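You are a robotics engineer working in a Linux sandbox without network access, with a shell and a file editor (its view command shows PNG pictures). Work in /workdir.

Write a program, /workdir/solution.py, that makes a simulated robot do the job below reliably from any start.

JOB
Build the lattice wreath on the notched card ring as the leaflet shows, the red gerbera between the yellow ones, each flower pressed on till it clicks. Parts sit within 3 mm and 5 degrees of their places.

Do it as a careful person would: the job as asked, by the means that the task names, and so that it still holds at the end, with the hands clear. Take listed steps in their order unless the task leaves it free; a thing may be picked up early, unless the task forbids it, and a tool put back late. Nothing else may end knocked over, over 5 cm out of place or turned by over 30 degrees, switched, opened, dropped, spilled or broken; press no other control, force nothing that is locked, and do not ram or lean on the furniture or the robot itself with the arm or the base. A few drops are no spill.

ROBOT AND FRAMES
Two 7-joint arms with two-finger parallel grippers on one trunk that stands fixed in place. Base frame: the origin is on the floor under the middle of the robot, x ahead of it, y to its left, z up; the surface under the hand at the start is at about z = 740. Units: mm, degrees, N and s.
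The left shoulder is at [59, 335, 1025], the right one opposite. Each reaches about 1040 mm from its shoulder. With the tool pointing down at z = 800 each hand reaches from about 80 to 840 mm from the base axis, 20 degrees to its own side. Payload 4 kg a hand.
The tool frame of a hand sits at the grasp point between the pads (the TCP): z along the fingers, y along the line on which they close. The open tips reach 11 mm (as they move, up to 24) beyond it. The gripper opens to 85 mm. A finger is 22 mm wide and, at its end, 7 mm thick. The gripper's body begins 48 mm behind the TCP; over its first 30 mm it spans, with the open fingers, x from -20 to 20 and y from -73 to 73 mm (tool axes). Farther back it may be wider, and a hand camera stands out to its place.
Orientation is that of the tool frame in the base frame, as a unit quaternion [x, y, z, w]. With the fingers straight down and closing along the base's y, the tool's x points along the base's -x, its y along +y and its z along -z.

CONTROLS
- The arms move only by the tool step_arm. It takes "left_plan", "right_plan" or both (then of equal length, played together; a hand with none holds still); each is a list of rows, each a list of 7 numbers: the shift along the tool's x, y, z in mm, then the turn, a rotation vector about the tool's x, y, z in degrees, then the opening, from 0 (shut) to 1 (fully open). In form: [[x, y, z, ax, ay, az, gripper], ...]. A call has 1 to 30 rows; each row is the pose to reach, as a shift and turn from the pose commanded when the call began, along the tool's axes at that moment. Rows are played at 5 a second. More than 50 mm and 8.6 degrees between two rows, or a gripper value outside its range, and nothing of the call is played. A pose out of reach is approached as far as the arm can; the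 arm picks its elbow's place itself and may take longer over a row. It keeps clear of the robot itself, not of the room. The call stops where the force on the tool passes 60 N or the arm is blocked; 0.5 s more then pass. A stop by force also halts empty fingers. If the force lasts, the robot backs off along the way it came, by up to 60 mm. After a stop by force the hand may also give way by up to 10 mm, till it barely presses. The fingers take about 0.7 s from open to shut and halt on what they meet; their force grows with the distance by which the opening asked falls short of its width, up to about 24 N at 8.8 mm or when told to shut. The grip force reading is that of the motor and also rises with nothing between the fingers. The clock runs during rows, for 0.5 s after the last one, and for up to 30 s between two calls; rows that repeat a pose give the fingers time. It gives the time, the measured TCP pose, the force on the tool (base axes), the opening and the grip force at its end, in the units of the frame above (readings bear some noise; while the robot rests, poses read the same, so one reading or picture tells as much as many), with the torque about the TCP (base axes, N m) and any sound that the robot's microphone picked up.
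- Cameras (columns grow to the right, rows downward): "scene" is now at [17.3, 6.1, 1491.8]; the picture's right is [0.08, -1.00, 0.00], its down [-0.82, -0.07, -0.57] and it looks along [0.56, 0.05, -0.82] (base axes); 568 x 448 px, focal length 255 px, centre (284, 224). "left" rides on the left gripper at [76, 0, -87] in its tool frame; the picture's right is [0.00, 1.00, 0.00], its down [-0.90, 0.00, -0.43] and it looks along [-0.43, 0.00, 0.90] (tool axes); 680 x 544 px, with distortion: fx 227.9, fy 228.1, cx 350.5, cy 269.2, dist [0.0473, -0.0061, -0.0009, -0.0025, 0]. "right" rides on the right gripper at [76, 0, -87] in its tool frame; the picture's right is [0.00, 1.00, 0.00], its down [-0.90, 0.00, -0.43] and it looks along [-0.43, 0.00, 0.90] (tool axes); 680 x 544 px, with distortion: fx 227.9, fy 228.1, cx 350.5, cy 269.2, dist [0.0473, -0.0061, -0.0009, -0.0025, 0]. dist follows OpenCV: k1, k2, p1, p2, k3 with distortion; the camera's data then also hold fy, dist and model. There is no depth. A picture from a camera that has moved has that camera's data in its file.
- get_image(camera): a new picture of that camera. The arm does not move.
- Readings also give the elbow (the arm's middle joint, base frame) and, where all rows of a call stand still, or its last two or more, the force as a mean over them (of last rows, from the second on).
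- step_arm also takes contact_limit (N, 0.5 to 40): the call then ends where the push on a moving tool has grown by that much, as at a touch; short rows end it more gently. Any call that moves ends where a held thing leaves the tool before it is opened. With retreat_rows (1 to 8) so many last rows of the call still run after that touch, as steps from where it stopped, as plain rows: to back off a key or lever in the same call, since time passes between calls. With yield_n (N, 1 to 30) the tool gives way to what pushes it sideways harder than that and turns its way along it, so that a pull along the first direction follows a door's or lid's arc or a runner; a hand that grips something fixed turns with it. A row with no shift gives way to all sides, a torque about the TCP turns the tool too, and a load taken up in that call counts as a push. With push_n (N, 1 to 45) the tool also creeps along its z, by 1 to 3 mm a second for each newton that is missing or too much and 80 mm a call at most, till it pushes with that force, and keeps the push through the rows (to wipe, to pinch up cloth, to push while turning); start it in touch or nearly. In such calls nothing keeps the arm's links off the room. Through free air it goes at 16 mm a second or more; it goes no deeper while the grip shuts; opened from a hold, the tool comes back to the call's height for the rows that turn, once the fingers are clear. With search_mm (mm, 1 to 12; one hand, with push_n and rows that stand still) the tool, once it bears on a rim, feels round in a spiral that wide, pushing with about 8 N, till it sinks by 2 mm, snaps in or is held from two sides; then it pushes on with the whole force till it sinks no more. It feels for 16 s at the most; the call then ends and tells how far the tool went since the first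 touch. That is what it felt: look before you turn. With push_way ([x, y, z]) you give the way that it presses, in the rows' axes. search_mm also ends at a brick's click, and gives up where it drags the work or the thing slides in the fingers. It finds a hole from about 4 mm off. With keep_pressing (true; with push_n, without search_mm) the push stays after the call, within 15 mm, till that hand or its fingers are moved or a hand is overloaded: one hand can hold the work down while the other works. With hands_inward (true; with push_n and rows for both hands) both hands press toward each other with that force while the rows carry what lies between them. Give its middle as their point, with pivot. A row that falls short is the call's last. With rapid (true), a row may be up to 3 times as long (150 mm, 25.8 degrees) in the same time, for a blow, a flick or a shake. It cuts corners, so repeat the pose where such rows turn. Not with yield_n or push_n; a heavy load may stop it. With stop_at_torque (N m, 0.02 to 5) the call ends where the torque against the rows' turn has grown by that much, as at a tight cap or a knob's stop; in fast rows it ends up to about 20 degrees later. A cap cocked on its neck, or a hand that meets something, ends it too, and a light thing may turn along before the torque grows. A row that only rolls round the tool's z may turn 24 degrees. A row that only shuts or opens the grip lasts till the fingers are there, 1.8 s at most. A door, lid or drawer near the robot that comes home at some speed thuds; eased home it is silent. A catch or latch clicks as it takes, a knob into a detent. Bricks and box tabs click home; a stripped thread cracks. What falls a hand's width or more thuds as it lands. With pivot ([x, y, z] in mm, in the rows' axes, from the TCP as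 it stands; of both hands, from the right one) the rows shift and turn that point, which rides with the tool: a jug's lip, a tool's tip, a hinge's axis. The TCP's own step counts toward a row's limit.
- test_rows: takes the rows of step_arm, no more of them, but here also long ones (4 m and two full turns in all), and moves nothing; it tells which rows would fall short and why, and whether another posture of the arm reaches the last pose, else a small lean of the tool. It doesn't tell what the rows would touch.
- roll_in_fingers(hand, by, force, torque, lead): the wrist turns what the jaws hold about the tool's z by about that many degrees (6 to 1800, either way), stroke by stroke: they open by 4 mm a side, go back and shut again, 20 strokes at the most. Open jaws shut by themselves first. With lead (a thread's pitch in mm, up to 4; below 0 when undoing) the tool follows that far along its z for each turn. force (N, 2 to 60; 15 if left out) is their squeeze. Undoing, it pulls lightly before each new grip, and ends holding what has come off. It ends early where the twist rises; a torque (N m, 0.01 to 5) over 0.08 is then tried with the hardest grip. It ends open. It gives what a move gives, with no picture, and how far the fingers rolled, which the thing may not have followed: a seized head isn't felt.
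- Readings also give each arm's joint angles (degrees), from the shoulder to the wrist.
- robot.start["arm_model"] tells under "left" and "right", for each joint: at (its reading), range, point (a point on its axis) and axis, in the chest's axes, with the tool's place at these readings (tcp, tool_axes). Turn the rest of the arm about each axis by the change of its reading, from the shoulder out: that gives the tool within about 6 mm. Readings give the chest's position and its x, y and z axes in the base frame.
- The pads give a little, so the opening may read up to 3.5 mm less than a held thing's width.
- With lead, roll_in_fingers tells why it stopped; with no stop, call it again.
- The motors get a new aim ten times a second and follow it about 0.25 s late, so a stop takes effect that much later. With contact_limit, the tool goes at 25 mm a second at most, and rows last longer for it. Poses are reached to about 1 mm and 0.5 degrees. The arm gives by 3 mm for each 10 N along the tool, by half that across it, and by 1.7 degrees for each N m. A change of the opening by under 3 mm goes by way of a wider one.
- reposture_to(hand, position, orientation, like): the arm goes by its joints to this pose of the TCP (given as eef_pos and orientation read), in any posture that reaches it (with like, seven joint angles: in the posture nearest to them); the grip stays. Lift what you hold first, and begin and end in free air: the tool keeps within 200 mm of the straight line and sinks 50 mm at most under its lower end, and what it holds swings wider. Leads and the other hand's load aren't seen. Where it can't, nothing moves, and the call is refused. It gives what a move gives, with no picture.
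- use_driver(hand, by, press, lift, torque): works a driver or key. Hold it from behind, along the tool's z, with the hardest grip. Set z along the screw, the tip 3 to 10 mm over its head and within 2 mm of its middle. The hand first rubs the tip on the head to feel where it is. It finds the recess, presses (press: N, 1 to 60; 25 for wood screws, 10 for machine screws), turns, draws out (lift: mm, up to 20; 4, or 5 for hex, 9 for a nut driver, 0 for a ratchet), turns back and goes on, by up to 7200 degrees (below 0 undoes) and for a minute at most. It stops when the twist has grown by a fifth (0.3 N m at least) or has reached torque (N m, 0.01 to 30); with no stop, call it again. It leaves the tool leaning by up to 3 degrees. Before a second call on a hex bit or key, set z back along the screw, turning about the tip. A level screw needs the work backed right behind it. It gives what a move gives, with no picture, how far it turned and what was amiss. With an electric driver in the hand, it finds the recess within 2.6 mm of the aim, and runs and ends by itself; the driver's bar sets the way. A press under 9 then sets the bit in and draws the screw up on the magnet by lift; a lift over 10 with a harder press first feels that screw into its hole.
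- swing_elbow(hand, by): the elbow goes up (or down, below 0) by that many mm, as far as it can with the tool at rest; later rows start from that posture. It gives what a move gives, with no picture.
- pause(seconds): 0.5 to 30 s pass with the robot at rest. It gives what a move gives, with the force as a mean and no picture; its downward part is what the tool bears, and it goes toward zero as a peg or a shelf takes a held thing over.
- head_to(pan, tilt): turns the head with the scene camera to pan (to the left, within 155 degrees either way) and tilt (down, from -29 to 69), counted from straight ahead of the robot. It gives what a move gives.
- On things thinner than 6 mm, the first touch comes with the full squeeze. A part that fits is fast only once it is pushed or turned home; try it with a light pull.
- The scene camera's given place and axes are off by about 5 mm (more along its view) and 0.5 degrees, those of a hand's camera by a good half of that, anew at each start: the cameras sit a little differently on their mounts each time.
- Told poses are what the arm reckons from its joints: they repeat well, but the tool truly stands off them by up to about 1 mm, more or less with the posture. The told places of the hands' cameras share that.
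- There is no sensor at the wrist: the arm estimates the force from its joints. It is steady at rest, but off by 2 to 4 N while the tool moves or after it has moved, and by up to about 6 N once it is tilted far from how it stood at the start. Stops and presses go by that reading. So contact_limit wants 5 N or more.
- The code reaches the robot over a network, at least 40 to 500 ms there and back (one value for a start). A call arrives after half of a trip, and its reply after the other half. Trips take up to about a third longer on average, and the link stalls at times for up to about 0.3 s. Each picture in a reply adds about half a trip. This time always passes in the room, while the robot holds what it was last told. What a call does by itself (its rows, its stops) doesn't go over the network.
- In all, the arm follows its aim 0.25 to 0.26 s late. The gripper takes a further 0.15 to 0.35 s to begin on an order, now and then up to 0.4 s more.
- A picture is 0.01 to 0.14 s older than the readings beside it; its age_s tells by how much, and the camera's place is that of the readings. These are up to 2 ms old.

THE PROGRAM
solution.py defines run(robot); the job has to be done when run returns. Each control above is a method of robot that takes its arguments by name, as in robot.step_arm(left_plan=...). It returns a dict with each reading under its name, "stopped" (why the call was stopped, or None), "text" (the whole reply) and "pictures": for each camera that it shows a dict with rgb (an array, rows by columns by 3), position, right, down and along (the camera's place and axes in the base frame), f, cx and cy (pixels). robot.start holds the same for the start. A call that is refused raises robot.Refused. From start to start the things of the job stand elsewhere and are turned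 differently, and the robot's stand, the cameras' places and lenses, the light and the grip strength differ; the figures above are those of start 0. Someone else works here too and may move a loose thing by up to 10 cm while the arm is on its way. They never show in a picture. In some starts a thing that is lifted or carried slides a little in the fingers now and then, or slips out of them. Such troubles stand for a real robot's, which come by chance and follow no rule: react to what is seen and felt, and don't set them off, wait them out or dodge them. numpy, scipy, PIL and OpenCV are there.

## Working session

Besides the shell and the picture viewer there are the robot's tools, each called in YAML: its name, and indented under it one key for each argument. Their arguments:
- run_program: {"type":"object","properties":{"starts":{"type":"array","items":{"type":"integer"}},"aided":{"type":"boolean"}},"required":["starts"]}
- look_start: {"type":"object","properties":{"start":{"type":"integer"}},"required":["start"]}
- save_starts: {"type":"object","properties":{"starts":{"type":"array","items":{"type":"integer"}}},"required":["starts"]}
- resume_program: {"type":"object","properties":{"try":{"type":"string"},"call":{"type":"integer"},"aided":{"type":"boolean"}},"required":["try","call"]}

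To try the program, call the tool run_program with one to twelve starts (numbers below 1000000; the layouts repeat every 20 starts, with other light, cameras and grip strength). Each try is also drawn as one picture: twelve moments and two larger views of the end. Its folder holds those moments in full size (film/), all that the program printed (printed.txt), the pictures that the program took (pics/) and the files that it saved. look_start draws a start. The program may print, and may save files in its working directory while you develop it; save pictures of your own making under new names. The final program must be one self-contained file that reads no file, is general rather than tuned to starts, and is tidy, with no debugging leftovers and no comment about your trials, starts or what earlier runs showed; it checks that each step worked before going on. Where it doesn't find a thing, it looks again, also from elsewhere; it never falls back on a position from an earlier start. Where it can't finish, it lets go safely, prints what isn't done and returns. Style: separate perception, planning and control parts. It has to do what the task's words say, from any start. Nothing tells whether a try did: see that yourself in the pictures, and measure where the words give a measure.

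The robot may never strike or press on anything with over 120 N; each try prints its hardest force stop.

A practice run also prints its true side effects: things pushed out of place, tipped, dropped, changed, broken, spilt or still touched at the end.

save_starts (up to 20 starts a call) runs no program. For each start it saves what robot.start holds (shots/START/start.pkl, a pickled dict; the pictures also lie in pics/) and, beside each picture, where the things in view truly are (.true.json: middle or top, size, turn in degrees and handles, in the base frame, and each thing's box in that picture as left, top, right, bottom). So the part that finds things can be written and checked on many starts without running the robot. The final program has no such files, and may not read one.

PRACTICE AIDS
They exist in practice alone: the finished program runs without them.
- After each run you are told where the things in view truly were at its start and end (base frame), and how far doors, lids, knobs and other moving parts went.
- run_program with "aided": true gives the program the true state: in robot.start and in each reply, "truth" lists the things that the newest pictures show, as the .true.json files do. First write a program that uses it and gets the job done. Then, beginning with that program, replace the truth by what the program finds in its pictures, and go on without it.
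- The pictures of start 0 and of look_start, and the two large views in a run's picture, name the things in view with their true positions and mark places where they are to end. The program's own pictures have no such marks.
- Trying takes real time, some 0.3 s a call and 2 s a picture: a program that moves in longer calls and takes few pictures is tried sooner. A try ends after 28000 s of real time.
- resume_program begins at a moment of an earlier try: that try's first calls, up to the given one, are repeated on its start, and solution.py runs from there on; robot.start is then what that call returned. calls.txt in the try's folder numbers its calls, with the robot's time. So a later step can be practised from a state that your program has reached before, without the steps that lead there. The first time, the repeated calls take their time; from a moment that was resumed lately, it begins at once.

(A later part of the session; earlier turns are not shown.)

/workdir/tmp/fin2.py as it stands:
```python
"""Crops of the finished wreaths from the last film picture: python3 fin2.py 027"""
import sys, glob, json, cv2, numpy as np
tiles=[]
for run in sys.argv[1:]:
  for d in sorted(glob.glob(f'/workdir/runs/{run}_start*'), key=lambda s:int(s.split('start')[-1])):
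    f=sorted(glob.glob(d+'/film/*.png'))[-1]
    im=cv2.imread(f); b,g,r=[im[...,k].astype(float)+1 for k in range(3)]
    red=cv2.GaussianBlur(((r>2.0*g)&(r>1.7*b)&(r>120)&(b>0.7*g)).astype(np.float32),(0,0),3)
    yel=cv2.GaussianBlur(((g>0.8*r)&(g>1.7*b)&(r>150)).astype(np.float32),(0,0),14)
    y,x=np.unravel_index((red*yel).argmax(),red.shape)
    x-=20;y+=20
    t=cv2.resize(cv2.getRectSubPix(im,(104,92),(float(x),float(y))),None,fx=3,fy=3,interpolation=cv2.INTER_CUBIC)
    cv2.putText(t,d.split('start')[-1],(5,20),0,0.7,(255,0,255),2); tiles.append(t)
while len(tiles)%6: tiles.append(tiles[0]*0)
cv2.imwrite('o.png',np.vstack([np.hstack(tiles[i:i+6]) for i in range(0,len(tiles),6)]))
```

run_program:
  starts: [84,85,86,87,88,89,90,91,92,93,94,95]

```text
start 84: the program ran to its end; ended at 796 s after 445 calls; force stops 0; side effects: none; picture: runs/032_start84/film.png
truly, at the start (base frame, mm): notched card ring middle [379.0, -57.0, 766.0], turned -88.0 degrees; long lattice stick middle [379.0, -241.0, 757.0], turned 1.0 degrees; long lattice stick middle [380.0, -268.0, 757.0], turned 1.0 degrees; long lattice stick middle [380.0, -295.0, 757.0], turned 1.0 degrees; short lattice stick middle [381.0, -403.0, 757.0], turned 1.0 degrees; short lattice stick middle [385.0, -580.0, 743.0], turned -19.0 degrees; long lattice stick middle [380.0, -322.0, 757.0], turned 1.0 degrees; long lattice stick middle [380.0, -349.0, 757.0], turned 1.0 degrees; long lattice stick middle [381.0, -376.0, 757.0], turned 1.0 degrees; short lattice stick middle [381.0, -457.0, 757.0], turned 1.0 degrees; short lattice stick middle [602.0, -401.0, 746.0], turned 82.0 degrees; bronze plait middle [395.0, 298.0, 747.0], turned -89.0 degrees; fern sprig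 middle [579.0, -11.0, 744.0], turned -99.0 degrees; fern sprig middle [649.0, -21.0, 744.0], turned 85.0 degrees; fern sprig middle [601.0, -174.0, 744.0], turned 40.0 degrees; fern sprig middle [577.0, -495.0, 744.0], turned 102.0 degrees
truly, at the end (base frame, mm): notched card ring middle [381.0, -65.0, 766.0], turned -88.0 degrees; long lattice stick middle [382.0, -65.0, 748.0], turned 92.0 degrees; long lattice stick middle [419.0, -64.0, 748.0], turned 92.0 degrees; long lattice stick middle [344.0, -66.0, 748.0], turned 92.0 degrees; short lattice stick middle [306.0, -67.0, 748.0], turned 92.0 degrees; short lattice stick middle [379.0, 11.0, 755.0], turned 2.0 degrees; long lattice stick middle [381.0, -65.0, 755.0], turned 2.0 degrees; long lattice stick middle [382.0, -103.0, 755.0], turned 2.0 degrees; long lattice stick middle [380.0, -26.0, 755.0], turned 2.0 degrees; short lattice stick middle [384.0, -140.0, 755.0], turned 2.0 degrees; short lattice stick middle [457.0, -63.0, 748.0], turned 92.0 degrees; bronze plait middle [381.0, -66.0, 767.0], turned -88.0 degrees; fern sprig middle [359.0, -193.0, 778.0], turned -179.0 degrees; fern sprig middle [365.0, 64.0, 778.0], turned 18.0 degrees; fern sprig middle [507.0, -33.0, 778.0], turned 94.0 degrees; fern sprig middle [253.0, -56.0, 778.0], turned -104.0 degrees
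Trouble with the plait: out of reach
The wreath is built.

start 85: the program ran to its end; ended at 745 s after 421 calls; force stops 0; side effects: none; picture: runs/032_start85/film.png
truly, at the start (base frame, mm): notched card ring middle [434.0, 19.0, 766.0], turned -92.0 degrees; long lattice stick middle [441.0, -176.0, 757.0], turned -8.0 degrees; long lattice stick middle [437.0, -202.0, 757.0], turned -8.0 degrees; long lattice stick middle [433.0, -229.0, 757.0], turned -8.0 degrees; short lattice stick middle [419.0, -336.0, 757.0], turned -8.0 degrees; short lattice stick middle [415.0, -363.0, 757.0], turned -8.0 degrees; long lattice stick middle [430.0, -256.0, 757.0], turned -8.0 degrees; long lattice stick middle [426.0, -283.0, 757.0], turned -8.0 degrees; long lattice stick middle [423.0, -309.0, 757.0], turned -8.0 degrees; short lattice stick middle [649.0, -355.0, 747.0], turned 99.0 degrees; short lattice stick middle [384.0, -485.0, 746.0], turned 38.0 degrees; bronze plait middle [460.0, 378.0, 747.0], turned -91.0 degrees; fern sprig middle [653.0, 189.0, 744.0], turned -95.0 degrees; fern sprig middle [630.0, 8.0, 744.0], turned -84.0 degrees; fern sprig middle [735.0, -264.0, 744.0], turned -77.0 degrees; fern sprig middle [636.0, -343.0, 744.0], turned 177.0 degrees
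truly, at the end (base frame, mm): notched card ring middle [436.0, 21.0, 766.0], turned -90.0 degrees; long lattice stick middle [436.0, 21.0, 748.0], turned 90.0 degrees; long lattice stick middle [474.0, 20.0, 748.0], turned 90.0 degrees; long lattice stick middle [398.0, 21.0, 748.0], turned 90.0 degrees; short lattice stick middle [512.0, 20.0, 748.0], turned 90.0 degrees; short lattice stick middle [361.0, 22.0, 748.0], turned 90.0 degrees; long lattice stick middle [436.0, 21.0, 755.0], turned 0.0 degrees; long lattice stick middle [436.0, -17.0, 755.0], turned 0.0 degrees; long lattice stick middle [437.0, 59.0, 755.0], turned 0.0 degrees; short lattice stick middle [435.0, -55.0, 755.0], turned 180.0 degrees; short lattice stick middle [437.0, 97.0, 755.0], turned 180.0 degrees; bronze plait middle [437.0, 22.0, 767.0], turned -91.0 degrees; fern sprig middle [408.0, -106.0, 778.0], turned 178.0 degrees; fern sprig middle [563.0, 47.0, 778.0], turned 92.0 degrees; fern sprig middle [424.0, 150.0, 778.0], turned 16.0 degrees; fern sprig middle [308.0, 36.0, 778.0], turned -106.0 degrees
Trouble with a fern: it slipped out of the fingers
The wreath is built.

start 86: the program ran to its end; ended at 678 s after 434 calls; force stops 0; side effects: none; picture: runs/032_start86/film.png
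truly, at the start (base frame, mm): notched card ring middle [397.0, 0.0, 766.0], turned -90.0 degrees; long lattice stick middle [388.0, -193.0, 757.0], turned 0.0 degrees; long lattice stick middle [388.0, -220.0, 757.0], turned 0.0 degrees; long lattice stick middle [388.0, -247.0, 757.0], turned 0.0 degrees; short lattice stick middle [405.0, -538.0, 743.0], turned 11.0 degrees; short lattice stick middle [388.0, -382.0, 757.0], turned 0.0 degrees; long lattice stick middle [388.0, -274.0, 757.0], turned 0.0 degrees; long lattice stick middle [388.0, -301.0, 757.0], turned 0.0 degrees; long lattice stick middle [388.0, -328.0, 757.0], turned 0.0 degrees; short lattice stick middle [388.0, -409.0, 757.0], turned 0.0 degrees; short lattice stick middle [619.0, -387.0, 743.0], turned 83.0 degrees; bronze plait middle [401.0, 337.0, 747.0], turned -90.0 degrees; fern sprig middle [611.0, 197.0, 744.0], turned 98.0 degrees; fern sprig middle [697.0, -319.0, 744.0], turned 45.0 degrees; fern sprig middle [572.0, -209.0, 744.0], turned -40.0 degrees; fern sprig middle [599.0, -338.0, 744.0], turned -101.0 degrees
truly, at the end (base frame, mm): notched card ring middle [392.0, 1.0, 766.0], turned -90.0 degrees; long lattice stick middle [392.0, 1.0, 748.0], turned 90.0 degrees; long lattice stick middle [430.0, 1.0, 748.0], turned 90.0 degrees; long lattice stick middle [354.0, 1.0, 748.0], turned 90.0 degrees; short lattice stick middle [391.0, 76.0, 755.0], turned -180.0 degrees; short lattice stick middle [316.0, 0.0, 748.0], turned 90.0 degrees; long lattice stick middle [391.0, 0.0, 755.0], turned -180.0 degrees; long lattice stick middle [392.0, 39.0, 755.0], turned 0.0 degrees; long lattice stick middle [391.0, -37.0, 755.0], turned 0.0 degrees; short lattice stick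 middle [392.0, -75.0, 755.0], turned 0.0 degrees; short lattice stick middle [468.0, 1.0, 748.0], turned 90.0 degrees; bronze plait middle [391.0, 1.0, 767.0], turned -89.0 degrees; fern sprig middle [518.0, 29.0, 778.0], turned 92.0 degrees; fern sprig middle [263.0, 14.0, 778.0], turned -106.0 degrees; fern sprig middle [378.0, 131.0, 778.0], turned 17.0 degrees; fern sprig middle [365.0, -127.0, 778.0], turned 179.0 degrees
Trouble with the last look at a fern: it doesn't lie as it should
Trouble with the last look at a fern: it doesn't lie as it should
Trouble with the last look at a fern: it doesn't lie as it should
Trouble with the last look at a fern: it doesn't lie as it should
Trouble with the last look at a fern: it doesn't lie as it should
Trouble with the last look at a fern: it doesn't lie as it should
Trouble with the last look at a fern: it doesn't lie as it should
Trouble with the last look at a fern: it doesn't lie as it should
Trouble with the last look at a fern: it doesn't lie as it should
Trouble with the last look at a fern: it doesn't lie as it should
Trouble with the last look at a fern: it doesn't lie as it should
Trouble with the last look at a fern: it doesn't lie as it should
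Stopped: the last look at a fern failed 12 times. Not done: the last check that each fern points its way.

start 87: the program ran to its end; ended at 709 s after 436 calls; force stops 0; side effects: none; picture: runs/032_start87/film.png
truly, at the start (base frame, mm): notched card ring middle [397.0, -50.0, 766.0], turned -90.0 degrees; long lattice stick middle [370.0, -226.0, 757.0], turned 2.0 degrees; long lattice stick middle [371.0, -253.0, 757.0], turned 2.0 degrees; long lattice stick middle [372.0, -280.0, 757.0], turned 2.0 degrees; short lattice stick middle [375.0, -387.0, 757.0], turned 2.0 degrees; short lattice stick middle [376.0, -414.0, 757.0], turned 2.0 degrees; long lattice stick middle [373.0, -306.0, 757.0], turned 2.0 degrees; long lattice stick middle [373.0, -333.0, 757.0], turned 2.0 degrees; long lattice stick middle [374.0, -360.0, 757.0], turned 2.0 degrees; short lattice stick middle [687.0, -452.0, 743.0], turned -101.0 degrees; short lattice stick middle [463.0, -603.0, 743.0], turned 176.0 degrees; bronze plait middle [389.0, 308.0, 747.0], turned -90.0 degrees; fern sprig middle [622.0, 18.0, 744.0], turned 13.0 degrees; fern sprig middle [561.0, -345.0, 744.0], turned -87.0 degrees; fern sprig middle [653.0, -311.0, 744.0], turned -103.0 degrees; fern sprig middle [614.0, -486.0, 744.0], turned -16.0 degrees
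truly, at the end (base frame, mm): notched card ring middle [397.0, -55.0, 766.0], turned -89.0 degrees; long lattice stick middle [397.0, -56.0, 748.0], turned 91.0 degrees; long lattice stick middle [435.0, -54.0, 748.0], turned 92.0 degrees; long lattice stick middle [359.0, -57.0, 748.0], turned 91.0 degrees; short lattice stick middle [472.0, -54.0, 748.0], turned 91.0 degrees; short lattice stick middle [321.0, -57.0, 748.0], turned 91.0 degrees; long lattice stick middle [397.0, -56.0, 755.0], turned 1.0 degrees; long lattice stick middle [397.0, -93.0, 755.0], turned 2.0 degrees; long lattice stick middle [395.0, -17.0, 755.0], turned 2.0 degrees; short lattice stick middle [394.0, 20.0, 755.0], turned 1.0 degrees; short lattice stick middle [399.0, -131.0, 755.0], turned -178.0 degrees; bronze plait middle [397.0, -56.0, 767.0], turned -88.0 degrees; fern sprig middle [266.0, -45.0, 778.0], turned -105.0 degrees; fern sprig middle [380.0, 73.0, 778.0], turned 18.0 degrees; fern sprig middle [522.0, -24.0, 778.0], turned 94.0 degrees; fern sprig middle [372.0, -183.0, 778.0], turned 179.0 degrees
Trouble with the plait: its eyelets don't show over the ring
Trouble with a fern: it slipped out of the fingers
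The wreath is built.

start 88: the program ran to its end; ended at 749 s after 441 calls; force stops 0; side effects: none; picture: runs/032_start88/film.png
truly, at the start (base frame, mm): notched card ring middle [427.0, 84.0, 766.0], turned -89.0 degrees; long lattice stick middle [427.0, -114.0, 757.0], turned 1.0 degrees; long lattice stick middle [427.0, -141.0, 757.0], turned 1.0 degrees; long lattice stick middle [428.0, -168.0, 757.0], turned 1.0 degrees; short lattice stick middle [657.0, -226.0, 746.0], turned -95.0 degrees; short lattice stick middle [431.0, -303.0, 757.0], turned 1.0 degrees; long lattice stick middle [429.0, -195.0, 757.0], turned 1.0 degrees; long lattice stick middle [429.0, -222.0, 757.0], turned 1.0 degrees; long lattice stick middle [430.0, -249.0, 757.0], turned 1.0 degrees; short lattice stick middle [432.0, -330.0, 757.0], turned 1.0 degrees; short lattice stick middle [449.0, -454.0, 746.0], turned 62.0 degrees; bronze plait middle [437.0, 448.0, 747.0], turned -94.0 degrees; fern sprig middle [679.0, 85.0, 744.0], turned -86.0 degrees; fern sprig middle [674.0, -223.0, 751.0], turned -25.0 degrees; fern sprig middle [673.0, -121.0, 745.0], turned 13.0 degrees; fern sprig middle [434.0, -455.0, 752.0], turned -160.0 degrees
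truly, at the end (base frame, mm): notched card ring middle [422.0, 86.0, 766.0], turned -87.0 degrees; long lattice stick middle [422.0, 86.0, 748.0], turned 93.0 degrees; long lattice stick middle [460.0, 88.0, 748.0], turned 93.0 degrees; long lattice stick middle [384.0, 84.0, 748.0], turned 93.0 degrees; short lattice stick middle [498.0, 89.0, 748.0], turned -87.0 degrees; short lattice stick middle [346.0, 83.0, 748.0], turned 93.0 degrees; long lattice stick middle [421.0, 86.0, 755.0], turned 3.0 degrees; long lattice stick middle [423.0, 48.0, 755.0], turned 3.0 degrees; long lattice stick middle [419.0, 124.0, 755.0], turned 3.0 degrees; short lattice stick middle [425.0, 10.0, 755.0], turned 3.0 degrees; short lattice stick middle [418.0, 162.0, 755.0], turned -177.0 degrees; bronze plait middle [422.0, 86.0, 767.0], turned -87.0 degrees; fern sprig middle [547.0, 119.0, 778.0], turned 95.0 degrees; fern sprig middle [400.0, -42.0, 778.0], turned -179.0 degrees; fern sprig middle [403.0, 214.0, 778.0], turned 19.0 degrees; fern sprig middle [292.0, 93.0, 778.0], turned -104.0 degrees
The wreath is built.

start 89: the program ran to its end; ended at 815 s after 400 calls; force stops 0; side effects: none; picture: runs/032_start89/film.png
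truly, at the start (base frame, mm): notched card ring middle [383.0, 35.0, 766.0], turned -86.0 degrees; long lattice stick middle [370.0, -174.0, 757.0], turned -1.0 degrees; long lattice stick middle [369.0, -201.0, 757.0], turned -1.0 degrees; long lattice stick middle [369.0, -228.0, 757.0], turned -1.0 degrees; short lattice stick middle [629.0, -238.0, 743.0], turned 167.0 degrees; short lattice stick middle [506.0, -521.0, 743.0], turned 19.0 degrees; long lattice stick middle [368.0, -255.0, 757.0], turned -1.0 degrees; long lattice stick middle [367.0, -282.0, 757.0], turned -1.0 degrees; long lattice stick middle [367.0, -309.0, 757.0], turned -1.0 degrees; short lattice stick middle [365.0, -390.0, 757.0], turned -1.0 degrees; short lattice stick middle [364.0, -417.0, 757.0], turned -1.0 degrees; bronze plait middle [400.0, 381.0, 747.0], turned -89.0 degrees; fern sprig middle [654.0, 89.0, 744.0], turned -107.0 degrees; fern sprig middle [640.0, -40.0, 744.0], turned 46.0 degrees; fern sprig middle [626.0, -155.0, 744.0], turned -3.0 degrees; fern sprig middle [609.0, -385.0, 744.0], turned 98.0 degrees
truly, at the end (base frame, mm): notched card ring middle [378.0, 27.0, 766.0], turned -84.0 degrees; long lattice stick middle [379.0, 27.0, 748.0], turned 96.0 degrees; long lattice stick middle [416.0, 31.0, 748.0], turned 96.0 degrees; long lattice stick middle [341.0, 23.0, 748.0], turned 96.0 degrees; short lattice stick middle [454.0, 35.0, 748.0], turned -84.0 degrees; short lattice stick middle [370.0, 103.0, 755.0], turned 6.0 degrees; long lattice stick middle [378.0, 27.0, 755.0], turned -174.0 degrees; long lattice stick middle [381.0, -10.0, 755.0], turned -174.0 degrees; long lattice stick middle [374.0, 65.0, 755.0], turned -174.0 degrees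; short lattice stick middle [303.0, 19.0, 748.0], turned 96.0 degrees; short lattice stick middle [386.0, -48.0, 755.0], turned 6.0 degrees; bronze plait middle [378.0, 27.0, 767.0], turned -83.0 degrees; fern sprig middle [248.0, 26.0, 778.0], turned -100.0 degrees; fern sprig middle [365.0, -102.0, 778.0], turned -175.0 degrees; fern sprig middle [351.0, 154.0, 778.0], turned 22.0 degrees; fern sprig middle [501.0, 68.0, 778.0], turned 99.0 degrees
The wreath is built.

start 90: the program ran to its end; ended at 616 s after 388 calls; force stops 0; side effects: none; picture: runs/032_start90/film.png
truly, at the start (base frame, mm): notched card ring middle [442.0, 8.0, 766.0], turned -90.0 degrees; long lattice stick middle [420.0, -176.0, 757.0], turned 2.0 degrees; long lattice stick middle [421.0, -203.0, 757.0], turned 2.0 degrees; long lattice stick middle [422.0, -230.0, 757.0], turned 2.0 degrees; short lattice stick middle [426.0, -338.0, 757.0], turned 2.0 degrees; short lattice stick middle [426.0, -365.0, 757.0], turned 2.0 degrees; long lattice stick middle [423.0, -257.0, 757.0], turned 2.0 degrees; long lattice stick middle [424.0, -284.0, 757.0], turned 2.0 degrees; long lattice stick middle [425.0, -311.0, 757.0], turned 2.0 degrees; short lattice stick middle [427.0, -392.0, 757.0], turned 2.0 degrees; short lattice stick middle [695.0, -334.0, 746.0], turned -109.0 degrees; bronze plait middle [443.0, 389.0, 747.0], turned -86.0 degrees; fern sprig middle [678.0, 151.0, 744.0], turned -112.0 degrees; fern sprig middle [642.0, 16.0, 744.0], turned -104.0 degrees; fern sprig middle [697.0, -193.0, 744.0], turned 170.0 degrees; fern sprig middle [659.0, -419.0, 744.0], turned -173.0 degrees
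truly, at the end (base frame, mm): notched card ring middle [440.0, 4.0, 766.0], turned -91.0 degrees; long lattice stick middle [439.0, 4.0, 748.0], turned 89.0 degrees; long lattice stick middle [477.0, 3.0, 748.0], turned 89.0 degrees; long lattice stick middle [401.0, 4.0, 748.0], turned 89.0 degrees; short lattice stick middle [515.0, 2.0, 748.0], turned 89.0 degrees; short lattice stick middle [364.0, 5.0, 748.0], turned 89.0 degrees; long lattice stick middle [439.0, 4.0, 755.0], turned -1.0 degrees; long lattice stick middle [438.0, -34.0, 755.0], turned -1.0 degrees; long lattice stick middle [439.0, 42.0, 755.0], turned -1.0 degrees; short lattice stick middle [438.0, -72.0, 755.0], turned -1.0 degrees; short lattice stick middle [440.0, 80.0, 755.0], turned -1.0 degrees; bronze plait middle [440.0, 3.0, 767.0], turned -91.0 degrees; fern sprig middle [428.0, 133.0, 778.0], turned 16.0 degrees; fern sprig middle [411.0, -123.0, 778.0], turned 177.0 degrees; fern sprig middle [566.0, 30.0, 778.0], turned 92.0 degrees; fern sprig middle [311.0, 19.0, 778.0], turned -107.0 degrees
The wreath is built.

start 91: the program ran to its end; ended at 625 s after 399 calls; force stops 0; side effects: none; picture: runs/032_start91/film.png
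truly, at the start (base frame, mm): notched card ring middle [397.0, 0.0, 766.0], turned -90.0 degrees; long lattice stick middle [394.0, -185.0, 757.0], turned 6.0 degrees; long lattice stick middle [397.0, -212.0, 757.0], turned 6.0 degrees; long lattice stick middle [399.0, -239.0, 757.0], turned 6.0 degrees; short lattice stick middle [411.0, -346.0, 757.0], turned 6.0 degrees; short lattice stick middle [608.0, -167.0, 748.0], turned -102.0 degrees; long lattice stick middle [402.0, -266.0, 757.0], turned 6.0 degrees; long lattice stick middle [405.0, -293.0, 757.0], turned 6.0 degrees; long lattice stick middle [408.0, -319.0, 757.0], turned 6.0 degrees; short lattice stick middle [382.0, -531.0, 743.0], turned 7.0 degrees; short lattice stick middle [419.0, -427.0, 757.0], turned 6.0 degrees; bronze plait middle [394.0, 334.0, 747.0], turned -91.0 degrees; fern sprig middle [609.0, 107.0, 744.0], turned -91.0 degrees; fern sprig middle [629.0, -101.0, 744.0], turned -86.0 degrees; fern sprig middle [677.0, -322.0, 744.0], turned 24.0 degrees; fern sprig middle [645.0, -416.0, 744.0], turned -14.0 degrees
truly, at the end (base frame, mm): notched card ring middle [403.0, -5.0, 766.0], turned -88.0 degrees; long lattice stick middle [403.0, -5.0, 748.0], turned 92.0 degrees; long lattice stick middle [441.0, -4.0, 748.0], turned 92.0 degrees; long lattice stick middle [365.0, -6.0, 748.0], turned 92.0 degrees; short lattice stick middle [478.0, -3.0, 748.0], turned 92.0 degrees; short lattice stick middle [327.0, -7.0, 748.0], turned -88.0 degrees; long lattice stick middle [402.0, -5.0, 755.0], turned 2.0 degrees; long lattice stick middle [404.0, -43.0, 755.0], turned 2.0 degrees; long lattice stick middle [402.0, 33.0, 755.0], turned 2.0 degrees; short lattice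 stick middle [401.0, 71.0, 755.0], turned 2.0 degrees; short lattice stick middle [405.0, -80.0, 755.0], turned 1.0 degrees; bronze plait middle [404.0, -5.0, 767.0], turned -88.0 degrees; fern sprig middle [273.0, 5.0, 778.0], turned -105.0 degrees; fern sprig middle [386.0, 124.0, 778.0], turned 18.0 degrees; fern sprig middle [528.0, 26.0, 778.0], turned 94.0 degrees; fern sprig middle [379.0, -132.0, 778.0], turned 180.0 degrees
The wreath is built.

start 92: the program ran to its end; ended at 609 s after 395 calls; force stops 0; side effects: none; picture: runs/032_start92/film.png
truly, at the start (base frame, mm): notched card ring middle [537.0, 44.0, 766.0], turned -89.0 degrees; long lattice stick middle [517.0, -143.0, 757.0], turned -1.0 degrees; long lattice stick middle [516.0, -170.0, 757.0], turned -1.0 degrees; long lattice stick middle [516.0, -197.0, 757.0], turned -1.0 degrees; short lattice stick middle [513.0, -305.0, 757.0], turned -1.0 degrees; short lattice stick middle [513.0, -332.0, 757.0], turned -1.0 degrees; long lattice stick middle [515.0, -224.0, 757.0], turned -1.0 degrees; long lattice stick middle [514.0, -251.0, 757.0], turned -1.0 degrees; long lattice stick middle [514.0, -278.0, 757.0], turned -1.0 degrees; short lattice stick middle [777.0, -225.0, 743.0], turned 49.0 degrees; short lattice stick middle [536.0, -471.0, 746.0], turned -77.0 degrees; bronze plait middle [553.0, 389.0, 747.0], turned -94.0 degrees; fern sprig middle [745.0, 171.0, 744.0], turned 91.0 degrees; fern sprig middle [728.0, 21.0, 744.0], turned -82.0 degrees; fern sprig middle [769.0, -195.0, 744.0], turned 32.0 degrees; fern sprig middle [717.0, -366.0, 744.0], turned 163.0 degrees
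truly, at the end (base frame, mm): notched card ring middle [544.0, 45.0, 766.0], turned -90.0 degrees; long lattice stick middle [544.0, 44.0, 748.0], turned -90.0 degrees; long lattice stick middle [582.0, 46.0, 748.0], turned -90.0 degrees; long lattice stick middle [506.0, 44.0, 748.0], turned 90.0 degrees; short lattice stick middle [620.0, 45.0, 748.0], turned -90.0 degrees; short lattice stick middle [468.0, 45.0, 748.0], turned 90.0 degrees; long lattice stick middle [545.0, 45.0, 755.0], turned 0.0 degrees; long lattice stick middle [545.0, 7.0, 755.0], turned 0.0 degrees; long lattice stick middle [543.0, 83.0, 755.0], turned 0.0 degrees; short lattice stick middle [544.0, 121.0, 755.0], turned 0.0 degrees; short lattice stick middle [545.0, -31.0, 755.0], turned -180.0 degrees; bronze plait middle [545.0, 46.0, 767.0], turned -90.0 degrees; fern sprig middle [531.0, 175.0, 778.0], turned 17.0 degrees; fern sprig middle [415.0, 58.0, 778.0], turned -106.0 degrees; fern sprig middle [671.0, 72.0, 778.0], turned 92.0 degrees; fern sprig middle [518.0, -83.0, 778.0], turned 179.0 degrees
The wreath is built.

start 93: the program ran to its end; ended at 642 s after 421 calls; force stops 0; side effects: none; picture: runs/032_start93/film.png
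truly, at the start (base frame, mm): notched card ring middle [485.0, 142.0, 766.0], turned -90.0 degrees; long lattice stick middle [487.0, -50.0, 757.0], turned -1.0 degrees; long lattice stick middle [486.0, -77.0, 757.0], turned -1.0 degrees; long lattice stick middle [486.0, -104.0, 757.0], turned -1.0 degrees; short lattice stick middle [678.0, -378.0, 743.0], turned 112.0 degrees; short lattice stick middle [752.0, -274.0, 743.0], turned 74.0 degrees; long lattice stick middle [485.0, -131.0, 757.0], turned -1.0 degrees; long lattice stick middle [485.0, -158.0, 757.0], turned -1.0 degrees; long lattice stick middle [484.0, -185.0, 757.0], turned -1.0 degrees; short lattice stick middle [473.0, -404.0, 743.0], turned 161.0 degrees; short lattice stick middle [482.0, -292.0, 757.0], turned -1.0 degrees; bronze plait middle [486.0, 487.0, 747.0], turned -90.0 degrees; fern sprig middle [721.0, 413.0, 744.0], turned 44.0 degrees; fern sprig middle [700.0, 81.0, 744.0], turned 93.0 degrees; fern sprig middle [702.0, -59.0, 744.0], turned 118.0 degrees; fern sprig middle [666.0, -274.0, 744.0], turned 108.0 degrees
truly, at the end (base frame, mm): notched card ring middle [480.0, 139.0, 766.0], turned -91.0 degrees; long lattice stick middle [479.0, 178.0, 755.0], turned 179.0 degrees; long lattice stick middle [479.0, 101.0, 755.0], turned -1.0 degrees; long lattice stick middle [480.0, 140.0, 748.0], turned -91.0 degrees; short lattice stick middle [479.0, 215.0, 755.0], turned 180.0 degrees; short lattice stick middle [403.0, 140.0, 748.0], turned -91.0 degrees; long lattice stick middle [517.0, 139.0, 748.0], turned -91.0 degrees; long lattice stick middle [441.0, 140.0, 748.0], turned 89.0 degrees; long lattice stick middle [479.0, 139.0, 755.0], turned 179.0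 degrees; short lattice stick middle [479.0, 63.0, 755.0], turned 179.0 degrees; short lattice stick middle [555.0, 139.0, 748.0], turned 89.0 degrees; bronze plait middle [479.0, 139.0, 767.0], turned -91.0 degrees; fern sprig middle [606.0, 166.0, 778.0], turned 92.0 degrees; fern sprig middle [467.0, 268.0, 778.0], turned 16.0 degrees; fern sprig middle [450.0, 12.0, 778.0], turned 178.0 degrees; fern sprig middle [350.0, 155.0, 778.0], turned -107.0 degrees
The wreath is built.

start 94: the program ran to its end; ended at 725 s after 425 calls; force stops 0; side effects: none; picture: runs/032_start94/film.png
truly, at the start (base frame, mm): notched card ring middle [382.0, 145.0, 766.0], turned -89.0 degrees; long lattice stick middle [376.0, -38.0, 757.0], turned 4.0 degrees; long lattice stick middle [378.0, -65.0, 757.0], turned 4.0 degrees; long lattice stick middle [380.0, -92.0, 757.0], turned 4.0 degrees; short lattice stick middle [387.0, -200.0, 757.0], turned 4.0 degrees; short lattice stick middle [636.0, -139.0, 743.0], turned 106.0 degrees; long lattice stick middle [381.0, -119.0, 757.0], turned 4.0 degrees; long lattice stick middle [383.0, -146.0, 757.0], turned 4.0 degrees; long lattice stick middle [385.0, -173.0, 757.0], turned 4.0 degrees; short lattice stick middle [390.0, -253.0, 757.0], turned 4.0 degrees; short lattice stick middle [344.0, -377.0, 743.0], turned -161.0 degrees; bronze plait middle [401.0, 482.0, 747.0], turned -89.0 degrees; fern sprig middle [667.0, 302.0, 744.0], turned 87.0 degrees; fern sprig middle [601.0, 86.0, 744.0], turned -72.0 degrees; fern sprig middle [638.0, -59.0, 749.0], turned -16.0 degrees; fern sprig middle [557.0, -291.0, 744.0], turned -86.0 degrees
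truly, at the end (base frame, mm): notched card ring middle [378.0, 141.0, 766.0], turned -88.0 degrees; long lattice stick middle [379.0, 103.0, 755.0], turned 2.0 degrees; long lattice stick middle [376.0, 180.0, 755.0], turned 2.0 degrees; long lattice stick middle [378.0, 141.0, 748.0], turned 92.0 degrees; short lattice stick middle [454.0, 143.0, 748.0], turned 92.0 degrees; short lattice stick middle [379.0, 66.0, 755.0], turned -178.0 degrees; long lattice stick middle [416.0, 143.0, 748.0], turned 92.0 degrees; long lattice stick middle [340.0, 140.0, 748.0], turned 92.0 degrees; long lattice stick middle [377.0, 141.0, 755.0], turned 2.0 degrees; short lattice stick middle [302.0, 138.0, 748.0], turned 92.0 degrees; short lattice stick middle [376.0, 217.0, 755.0], turned 2.0 degrees; bronze plait middle [378.0, 140.0, 767.0], turned -88.0 degrees; fern sprig middle [355.0, 14.0, 778.0], turned -179.0 degrees; fern sprig middle [503.0, 172.0, 778.0], turned 95.0 degrees; fern sprig middle [360.0, 269.0, 778.0], turned 18.0 degrees; fern sprig middle [248.0, 150.0, 778.0], turned -105.0 degrees
The wreath is built.

start 95: the program ran to its end; ended at 661 s after 403 calls; force stops 0; side effects: none; picture: runs/032_start95/film.png
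truly, at the start (base frame, mm): notched card ring middle [497.0, 50.0, 766.0], turned -90.0 degrees; long lattice stick middle [464.0, -156.0, 757.0], turned 0.0 degrees; long lattice stick middle [464.0, -183.0, 757.0], turned 0.0 degrees; long lattice stick middle [464.0, -210.0, 757.0], turned 0.0 degrees; short lattice stick middle [680.0, -222.0, 743.0], turned -104.0 degrees; short lattice stick middle [463.0, -345.0, 757.0], turned 0.0 degrees; long lattice stick middle [464.0, -237.0, 757.0], turned 0.0 degrees; long lattice stick middle [464.0, -264.0, 757.0], turned 0.0 degrees; long lattice stick middle [464.0, -291.0, 757.0], turned 0.0 degrees; short lattice stick middle [463.0, -372.0, 757.0], turned 0.0 degrees; short lattice stick middle [618.0, -462.0, 743.0], turned 11.0 degrees; bronze plait middle [507.0, 393.0, 747.0], turned -97.0 degrees; fern sprig middle [711.0, 149.0, 744.0], turned -60.0 degrees; fern sprig middle [714.0, -94.0, 747.0], turned 118.0 degrees; fern sprig middle [734.0, -233.0, 744.0], turned 8.0 degrees; fern sprig middle [722.0, -364.0, 744.0], turned -94.0 degrees
truly, at the end (base frame, mm): notched card ring middle [494.0, 49.0, 766.0], turned -89.0 degrees; long lattice stick middle [493.0, 88.0, 755.0], turned 1.0 degrees; long lattice stick middle [494.0, 49.0, 748.0], turned 91.0 degrees; long lattice stick middle [532.0, 51.0, 748.0], turned -89.0 degrees; short lattice stick middle [570.0, 50.0, 748.0], turned -89.0 degrees; short lattice stick middle [418.0, 49.0, 748.0], turned 91.0 degrees; long lattice stick middle [456.0, 49.0, 748.0], turned 91.0 degrees; long lattice stick middle [493.0, 49.0, 755.0], turned 1.0 degrees; long lattice stick middle [494.0, 11.0, 755.0], turned 1.0 degrees; short lattice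 stick middle [495.0, -26.0, 755.0], turned 1.0 degrees; short lattice stick middle [493.0, 125.0, 755.0], turned 1.0 degrees; bronze plait middle [494.0, 49.0, 767.0], turned -89.0 degrees; fern sprig middle [364.0, 61.0, 778.0], turned -106.0 degrees; fern sprig middle [468.0, -78.0, 778.0], turned 179.0 degrees; fern sprig middle [479.0, 178.0, 778.0], turned 17.0 degrees; fern sprig middle [621.0, 79.0, 778.0], turned 92.0 degrees
The wreath is built.
```

```bash
cd /workdir; cp solution.py tmp/solution_032.py; cd tmp; python3 fin2.py 032; cd ..; cat runs/032_start86/printed.txt; tail -70 runs/032_start86/calls.txt | cut -c1-220; ls runs/032_start86/pics | tail -30; grep -n "last look" -B30 -A40 src/g_job.py | head -220
```

```text
Trouble with the last look at a fern: it doesn't lie as it should
Trouble with the last look at a fern: it doesn't lie as it should
Trouble with the last look at a fern: it doesn't lie as it should
Trouble with the last look at a fern: it doesn't lie as it should
Trouble with the last look at a fern: it doesn't lie as it should
Trouble with the last look at a fern: it doesn't lie as it should
Trouble with the last look at a fern: it doesn't lie as it should
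Trouble with the last look at a fern: it doesn't lie as it should
Trouble with the last look at a fern: it doesn't lie as it should
Trouble with the last look at a fern: it doesn't lie as it should
Trouble with the last look at a fern: it doesn't lie as it should
Trouble with the last look at a fern: it doesn't lie as it should
Stopped: the last look at a fern failed 12 times. Not done: the last check that each fern points its way.
365 582.8 s step_arm
366 584.8 s step_arm
367 586.0 s step_arm
368 587.1 s step_arm
369 590.3 s step_arm
370 592.3 s swing_elbow
371 592.3 s get_image
372 593.5 s step_arm
373 593.6 s get_image
374 595.7 s step_arm
375 597.9 s step_arm
376 599.6 s step_arm
377 599.7 s get_image
378 601.1 s step_arm
379 606.5 s step_arm
380 606.5 s get_image
381 607.9 s step_arm
382 609.7 s step_arm
383 611.2 s step_arm
384 612.4 s step_arm
385 616.5 s step_arm
386 618.2 s step_arm
387 618.3 s get_image
388 621.2 s step_arm
389 621.3 s get_image
390 624.8 s step_arm
391 624.9 s get_image
392 629.5 s step_arm
393 629.5 s get_image
394 633.9 s step_arm
395 633.9 s get_image
396 635.3 s step_arm
397 635.4 s get_image
398 640.2 s step_arm
399 642.4 s step_arm
400 644.3 s step_arm
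401 644.3 s get_image
402 645.8 s step_arm
403 649.1 s step_arm
404 649.2 s get_image
405 650.5 s step_arm
406 652.6 s step_arm
407 653.8 s step_arm
408 654.9 s step_arm
409 658.6 s step_arm
410 661.9 s step_arm
411 662.0 s get_image
412 663.1 s step_arm
413 663.1 s get_image
414 664.3 s step_arm
415 664.4 s get_image
416 665.5 s step_arm
417 665.6 s get_image
418 666.7 s step_arm
419 666.7 s get_image
420 667.8 s step_arm
421 667.9 s get_image
422 669.0 s step_arm
423 669.1 s get_image
424 670.2 s step_arm
425 670.3 s get_image
426 671.4 s step_arm
427 671.5 s get_image
428 672.6 s step_arm
429 672.7 s get_image
430 673.8 s step_arm
431 673.9 s get_image
432 675.0 s step_arm
433 675.1 s get_image
434 678.5 s step_arm
444_left.json
444_left.png
448_left.json
448_left.png
452_left.json
452_left.png
459_right.json
459_right.png
461_right.json
461_right.png
463_right.json
463_right.png
465_right.json
465_right.png
467_right.json
467_right.png
469_right.json
469_right.png
471_right.json
471_right.png
473_right.json
473_right.png
475_right.json
475_right.png
477_right.json
477_right.png
479_right.json
479_right.png
481_right.json
481_right.png
8-
9-
10-class Job:
11-    def __init__(self, robot):
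12-        self.robot = robot
13-        self.arms = {hand: Arm(robot, hand) for hand in SIDE}
14-        self.ring = self.leaflet = None
15-        self.filled = []            # the slots that have their stick
16-        self.plait_on = False
17-        self.ferns, self.flowers = [], []       # the pegs that have theirs
18-        self.loose = []             # parts that were seen lying about
19-        self.tried = []             # those that the present step has gone for
20-        self.astray = None          # about where a part was lost sight of
21-        self.failed = []            # tool poses at which the present step got no hold
22-
23-    # ----- the steps, in the leaflet's order -------------------------------------------
24-
25-    def build(self):
26-        self.ready_hands()
27-        self.attempt("the first look", self.look_round)
28-        for hand in SIDE:
29-            self.attempt(f"the set-up of the {hand} hand", self.set_up, hand)
30-        for slot in SLOTS:
31-            self.attempt(f"a {slot.kind} stick", self.lay_stick, slot)
32-        self.attempt("the plait", self.lay_plait)
33-        for _ in FERN_TURNS:
34-            self.attempt("a fern", self.add_fern)
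35-        for peg, colour in FLOWER_COLOURS.items():
36-            self.attempt(f"a {colour} flower", self.add_flower, peg)
37-        for peg in FERN_TURNS:
38:            self.attempt("the last look at a fern", self.straighten_fern, peg)
39-
40-    def attempt(self, what, step, *arguments):
41-        self.tried, self.failed, self.astray = [], [], None
42-        ring_lost = False
43-        for _ in range(TRIES):
44-            try:
45-                if ring_lost:
46-                    self.find_ring_again()
47-                    ring_lost = False
48-                return step(*arguments)
49-            except (Setback, self.robot.Refused, *MISREADINGS) as trouble:
50-                print(f"Trouble with {what}: {trouble}")
51-                ring_lost = ring_lost or isinstance(trouble, RingLost)
52-                if isinstance(trouble, Dropped):
53-                    self.astray = trouble.place
54-                self.ready_hands()
55-        raise Unfinished(f"{what} failed {TRIES} times")
56-
57-    @property
58-    def built(self):
59-        """The sticks, ferns and flowers that are in their places."""
60-        return ([Part(slot.kind, self.ring @ slot.frame, STICK_LENGTH[slot.kind])
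61-                 for slot in self.filled]
62-                + [Part("fern", self.ring @ fern_seat(peg)) for peg in self.ferns]
63-                + [Part(FLOWER_COLOURS[peg], self.ring @ flower_seat(peg)) for peg in self.flowers])
64-
65-    @property
66-    def obstacles(self):
67-        wreath = [self.ring(ring_tops(self.plait_on))] + [part.outline for part in self.built]
68-        return Obstacles(self.leaflet, np.vstack(wreath), self.failed)
69-
70-    def left_to_do(self):
71-        counts = {"sticks": len(SLOTS) - len(self.filled), "plait": 1 - self.plait_on,
72-                  "ferns": len(FERN_TURNS) - len(self.ferns),
73-                  "flowers": len(FLOWER_COLOURS) - len(self.flowers)}
74-        missing = ", ".join(f"{name} ({count})" for name, count in counts.items() if count)
75-        return missing or "the last check that each fern points its way"
76-
77-    # ----- hands -----------------------------------------------------------------------
78-
```

View /workdir/tmp/o.png

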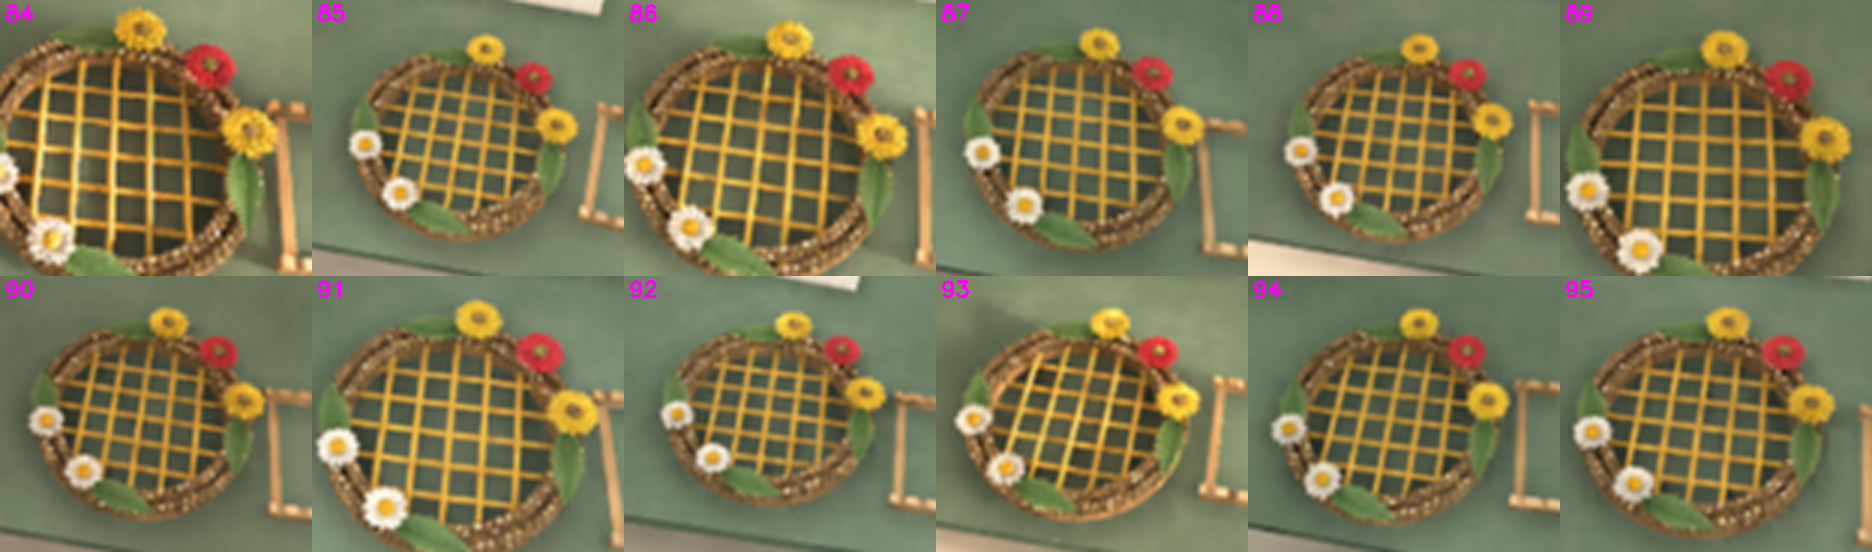

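```bash
cd /workdir; grep -n "def straighten_fern" -A62 src/g_job.py; grep -n "def leaf_turn\|def fern_turn\|def leaf_" -A40 src/d_parts.py | head -150
```

```text
500:    def straighten_fern(self, peg, hand=None):
501-        """Checks that the leaf points its way. If not, the fingers nudge it onto the plait."""
502-        arm = self.use(hand or nearer_hand(self.ring(PEGS[peg])))
503-        for tolerance in (1.7, 2.1, 2.5):
504-            over = (self.ring @ fern_seat(peg))([45, 0, 0]) - heading(arm.yaw) * 15
505-            arm.travel(look_pose(arm.hand, over, 110, arm.yaw), FULL_OPENING)
506-            view = self.watch_ring(arm)
507-            seat = self.ring @ fern_seat(peg)
508-            frame, match = fit_leaf([view], seat, False)
509-            if match < 0.4:
510-                break
511-            if abs(wrap(frame.yaw - seat.yaw)) < tolerance:
512-                return
513-            arm.nudge_between(leaf_straddle(arm.hand, seat, arm.aim), LEAF_WIDTH)
514-        raise Setback("it doesn't lie as it should")
515-
516-    def add_flower(self, peg):
517-        seats = spun(flower_seat(peg), range(-60, 61, 15))
518-        arm, choice = self.fetch_for_peg(FLOWER_COLOURS[peg], seats)
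519-        self.push_onto_peg(arm, seats[choice], 6.0, 12.0)
520-        if not arm.clicked:
521-            arm.feel(arm.aim.moved(-UP * 8), 15.0)
522-        if not arm.clicked:
523-            raise Setback("it didn't click")
524-        self.flowers.append(peg)
525-        arm.release()
526-
527-
528-def run(robot):
529-    job = Job(robot)
530-    try:
531-        job.build()
532-        print("The wreath is built.")
533-    except Exception as reason:
534-        print(f"Stopped: {reason}. Not done: {job.left_to_do()}.")
535-    finally:
536-        job.withdraw()
253:def leaf_height(views, fern, station):
254-    """At which height over a fern's frame the two views agree on this part of its leaf."""
255-    def slopes(view, points):
256-        green, rich, warm = view.sample(points, view.relative[..., 1].copy(), view.rich, view.warm)
257-        images = blur(np.dstack([green, 3 * rich, 3 * warm]), 0.7)
258-        return unit(np.ravel(np.gradient(images, axis=(0, 1)) * on_leaf[..., None]))
259-
260-    def agreement(height):
261-        first, second = (slopes(view, patch.points + fern.axes[:, 2] * height) for view in views)
262-        return first @ second
263-
264-    patch = Grid(fern @ Frame.level([station, 0, 0], 0), 8, 16, 2)
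265-    on_leaf = fern_outline_distance(*np.meshgrid(patch.x + station, patch.y, indexing="ij")) < 2
266-    return max(np.arange(0, COLLAR_HEIGHT + 2, 0.25), key=agreement)
267-
268-
269-def fern_by_collar(above, aside, guess):
270-    """The frame of a fern whose collar shows its hole in both views, and a score.
271-
272-    The score counts twice for a fern that turns out to lie flat on the table, either way up.
273-    """
274-    views = [above, aside]
275-    first, first_score = find_collar(above, Frame.level(guess(UP * COLLAR_HEIGHT), 0), (14, 14))
276-    ahead = seen_at(above, first, max(22, first[2] - TABLE))
277-    second, second_score = find_collar(aside, Frame.level(ahead, 0), (20, 20))
278-    top, miss = triangulate(views, [first, second])
279-    if first_score < 0.15 or second_score < 0.12 or miss > 1.5 or top[2] < TABLE + 4:
280-        return guess, 0.0
281-    frame, score = fit_leaf(views, Frame.level(top - UP * COLLAR_HEIGHT, guess.yaw), True)
282-    under = resting_point(above, top, COLLAR_HEIGHT) - UP * COLLAR_HEIGHT
283-    if under[2] > TABLE + 1 or frame.tilt > 5:
284-        return frame, score
285-    frame = Frame.level(under, frame.yaw)
286-    base, tip = (leaf_height(views, frame, station) for station in (19, 82))
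287-    if base + 2 * (base - tip) > 9.5:       # the leaf slopes down from the top of the collar
288-        frame = frame @ Frame(UP * COLLAR_HEIGHT, turn([180, 0, 0]))
289-    return frame, 2 * score
290-
291-
292-class Silhouette:
293-    """Rates how much of a view's leaf green a fern would cover, however it lies."""
```

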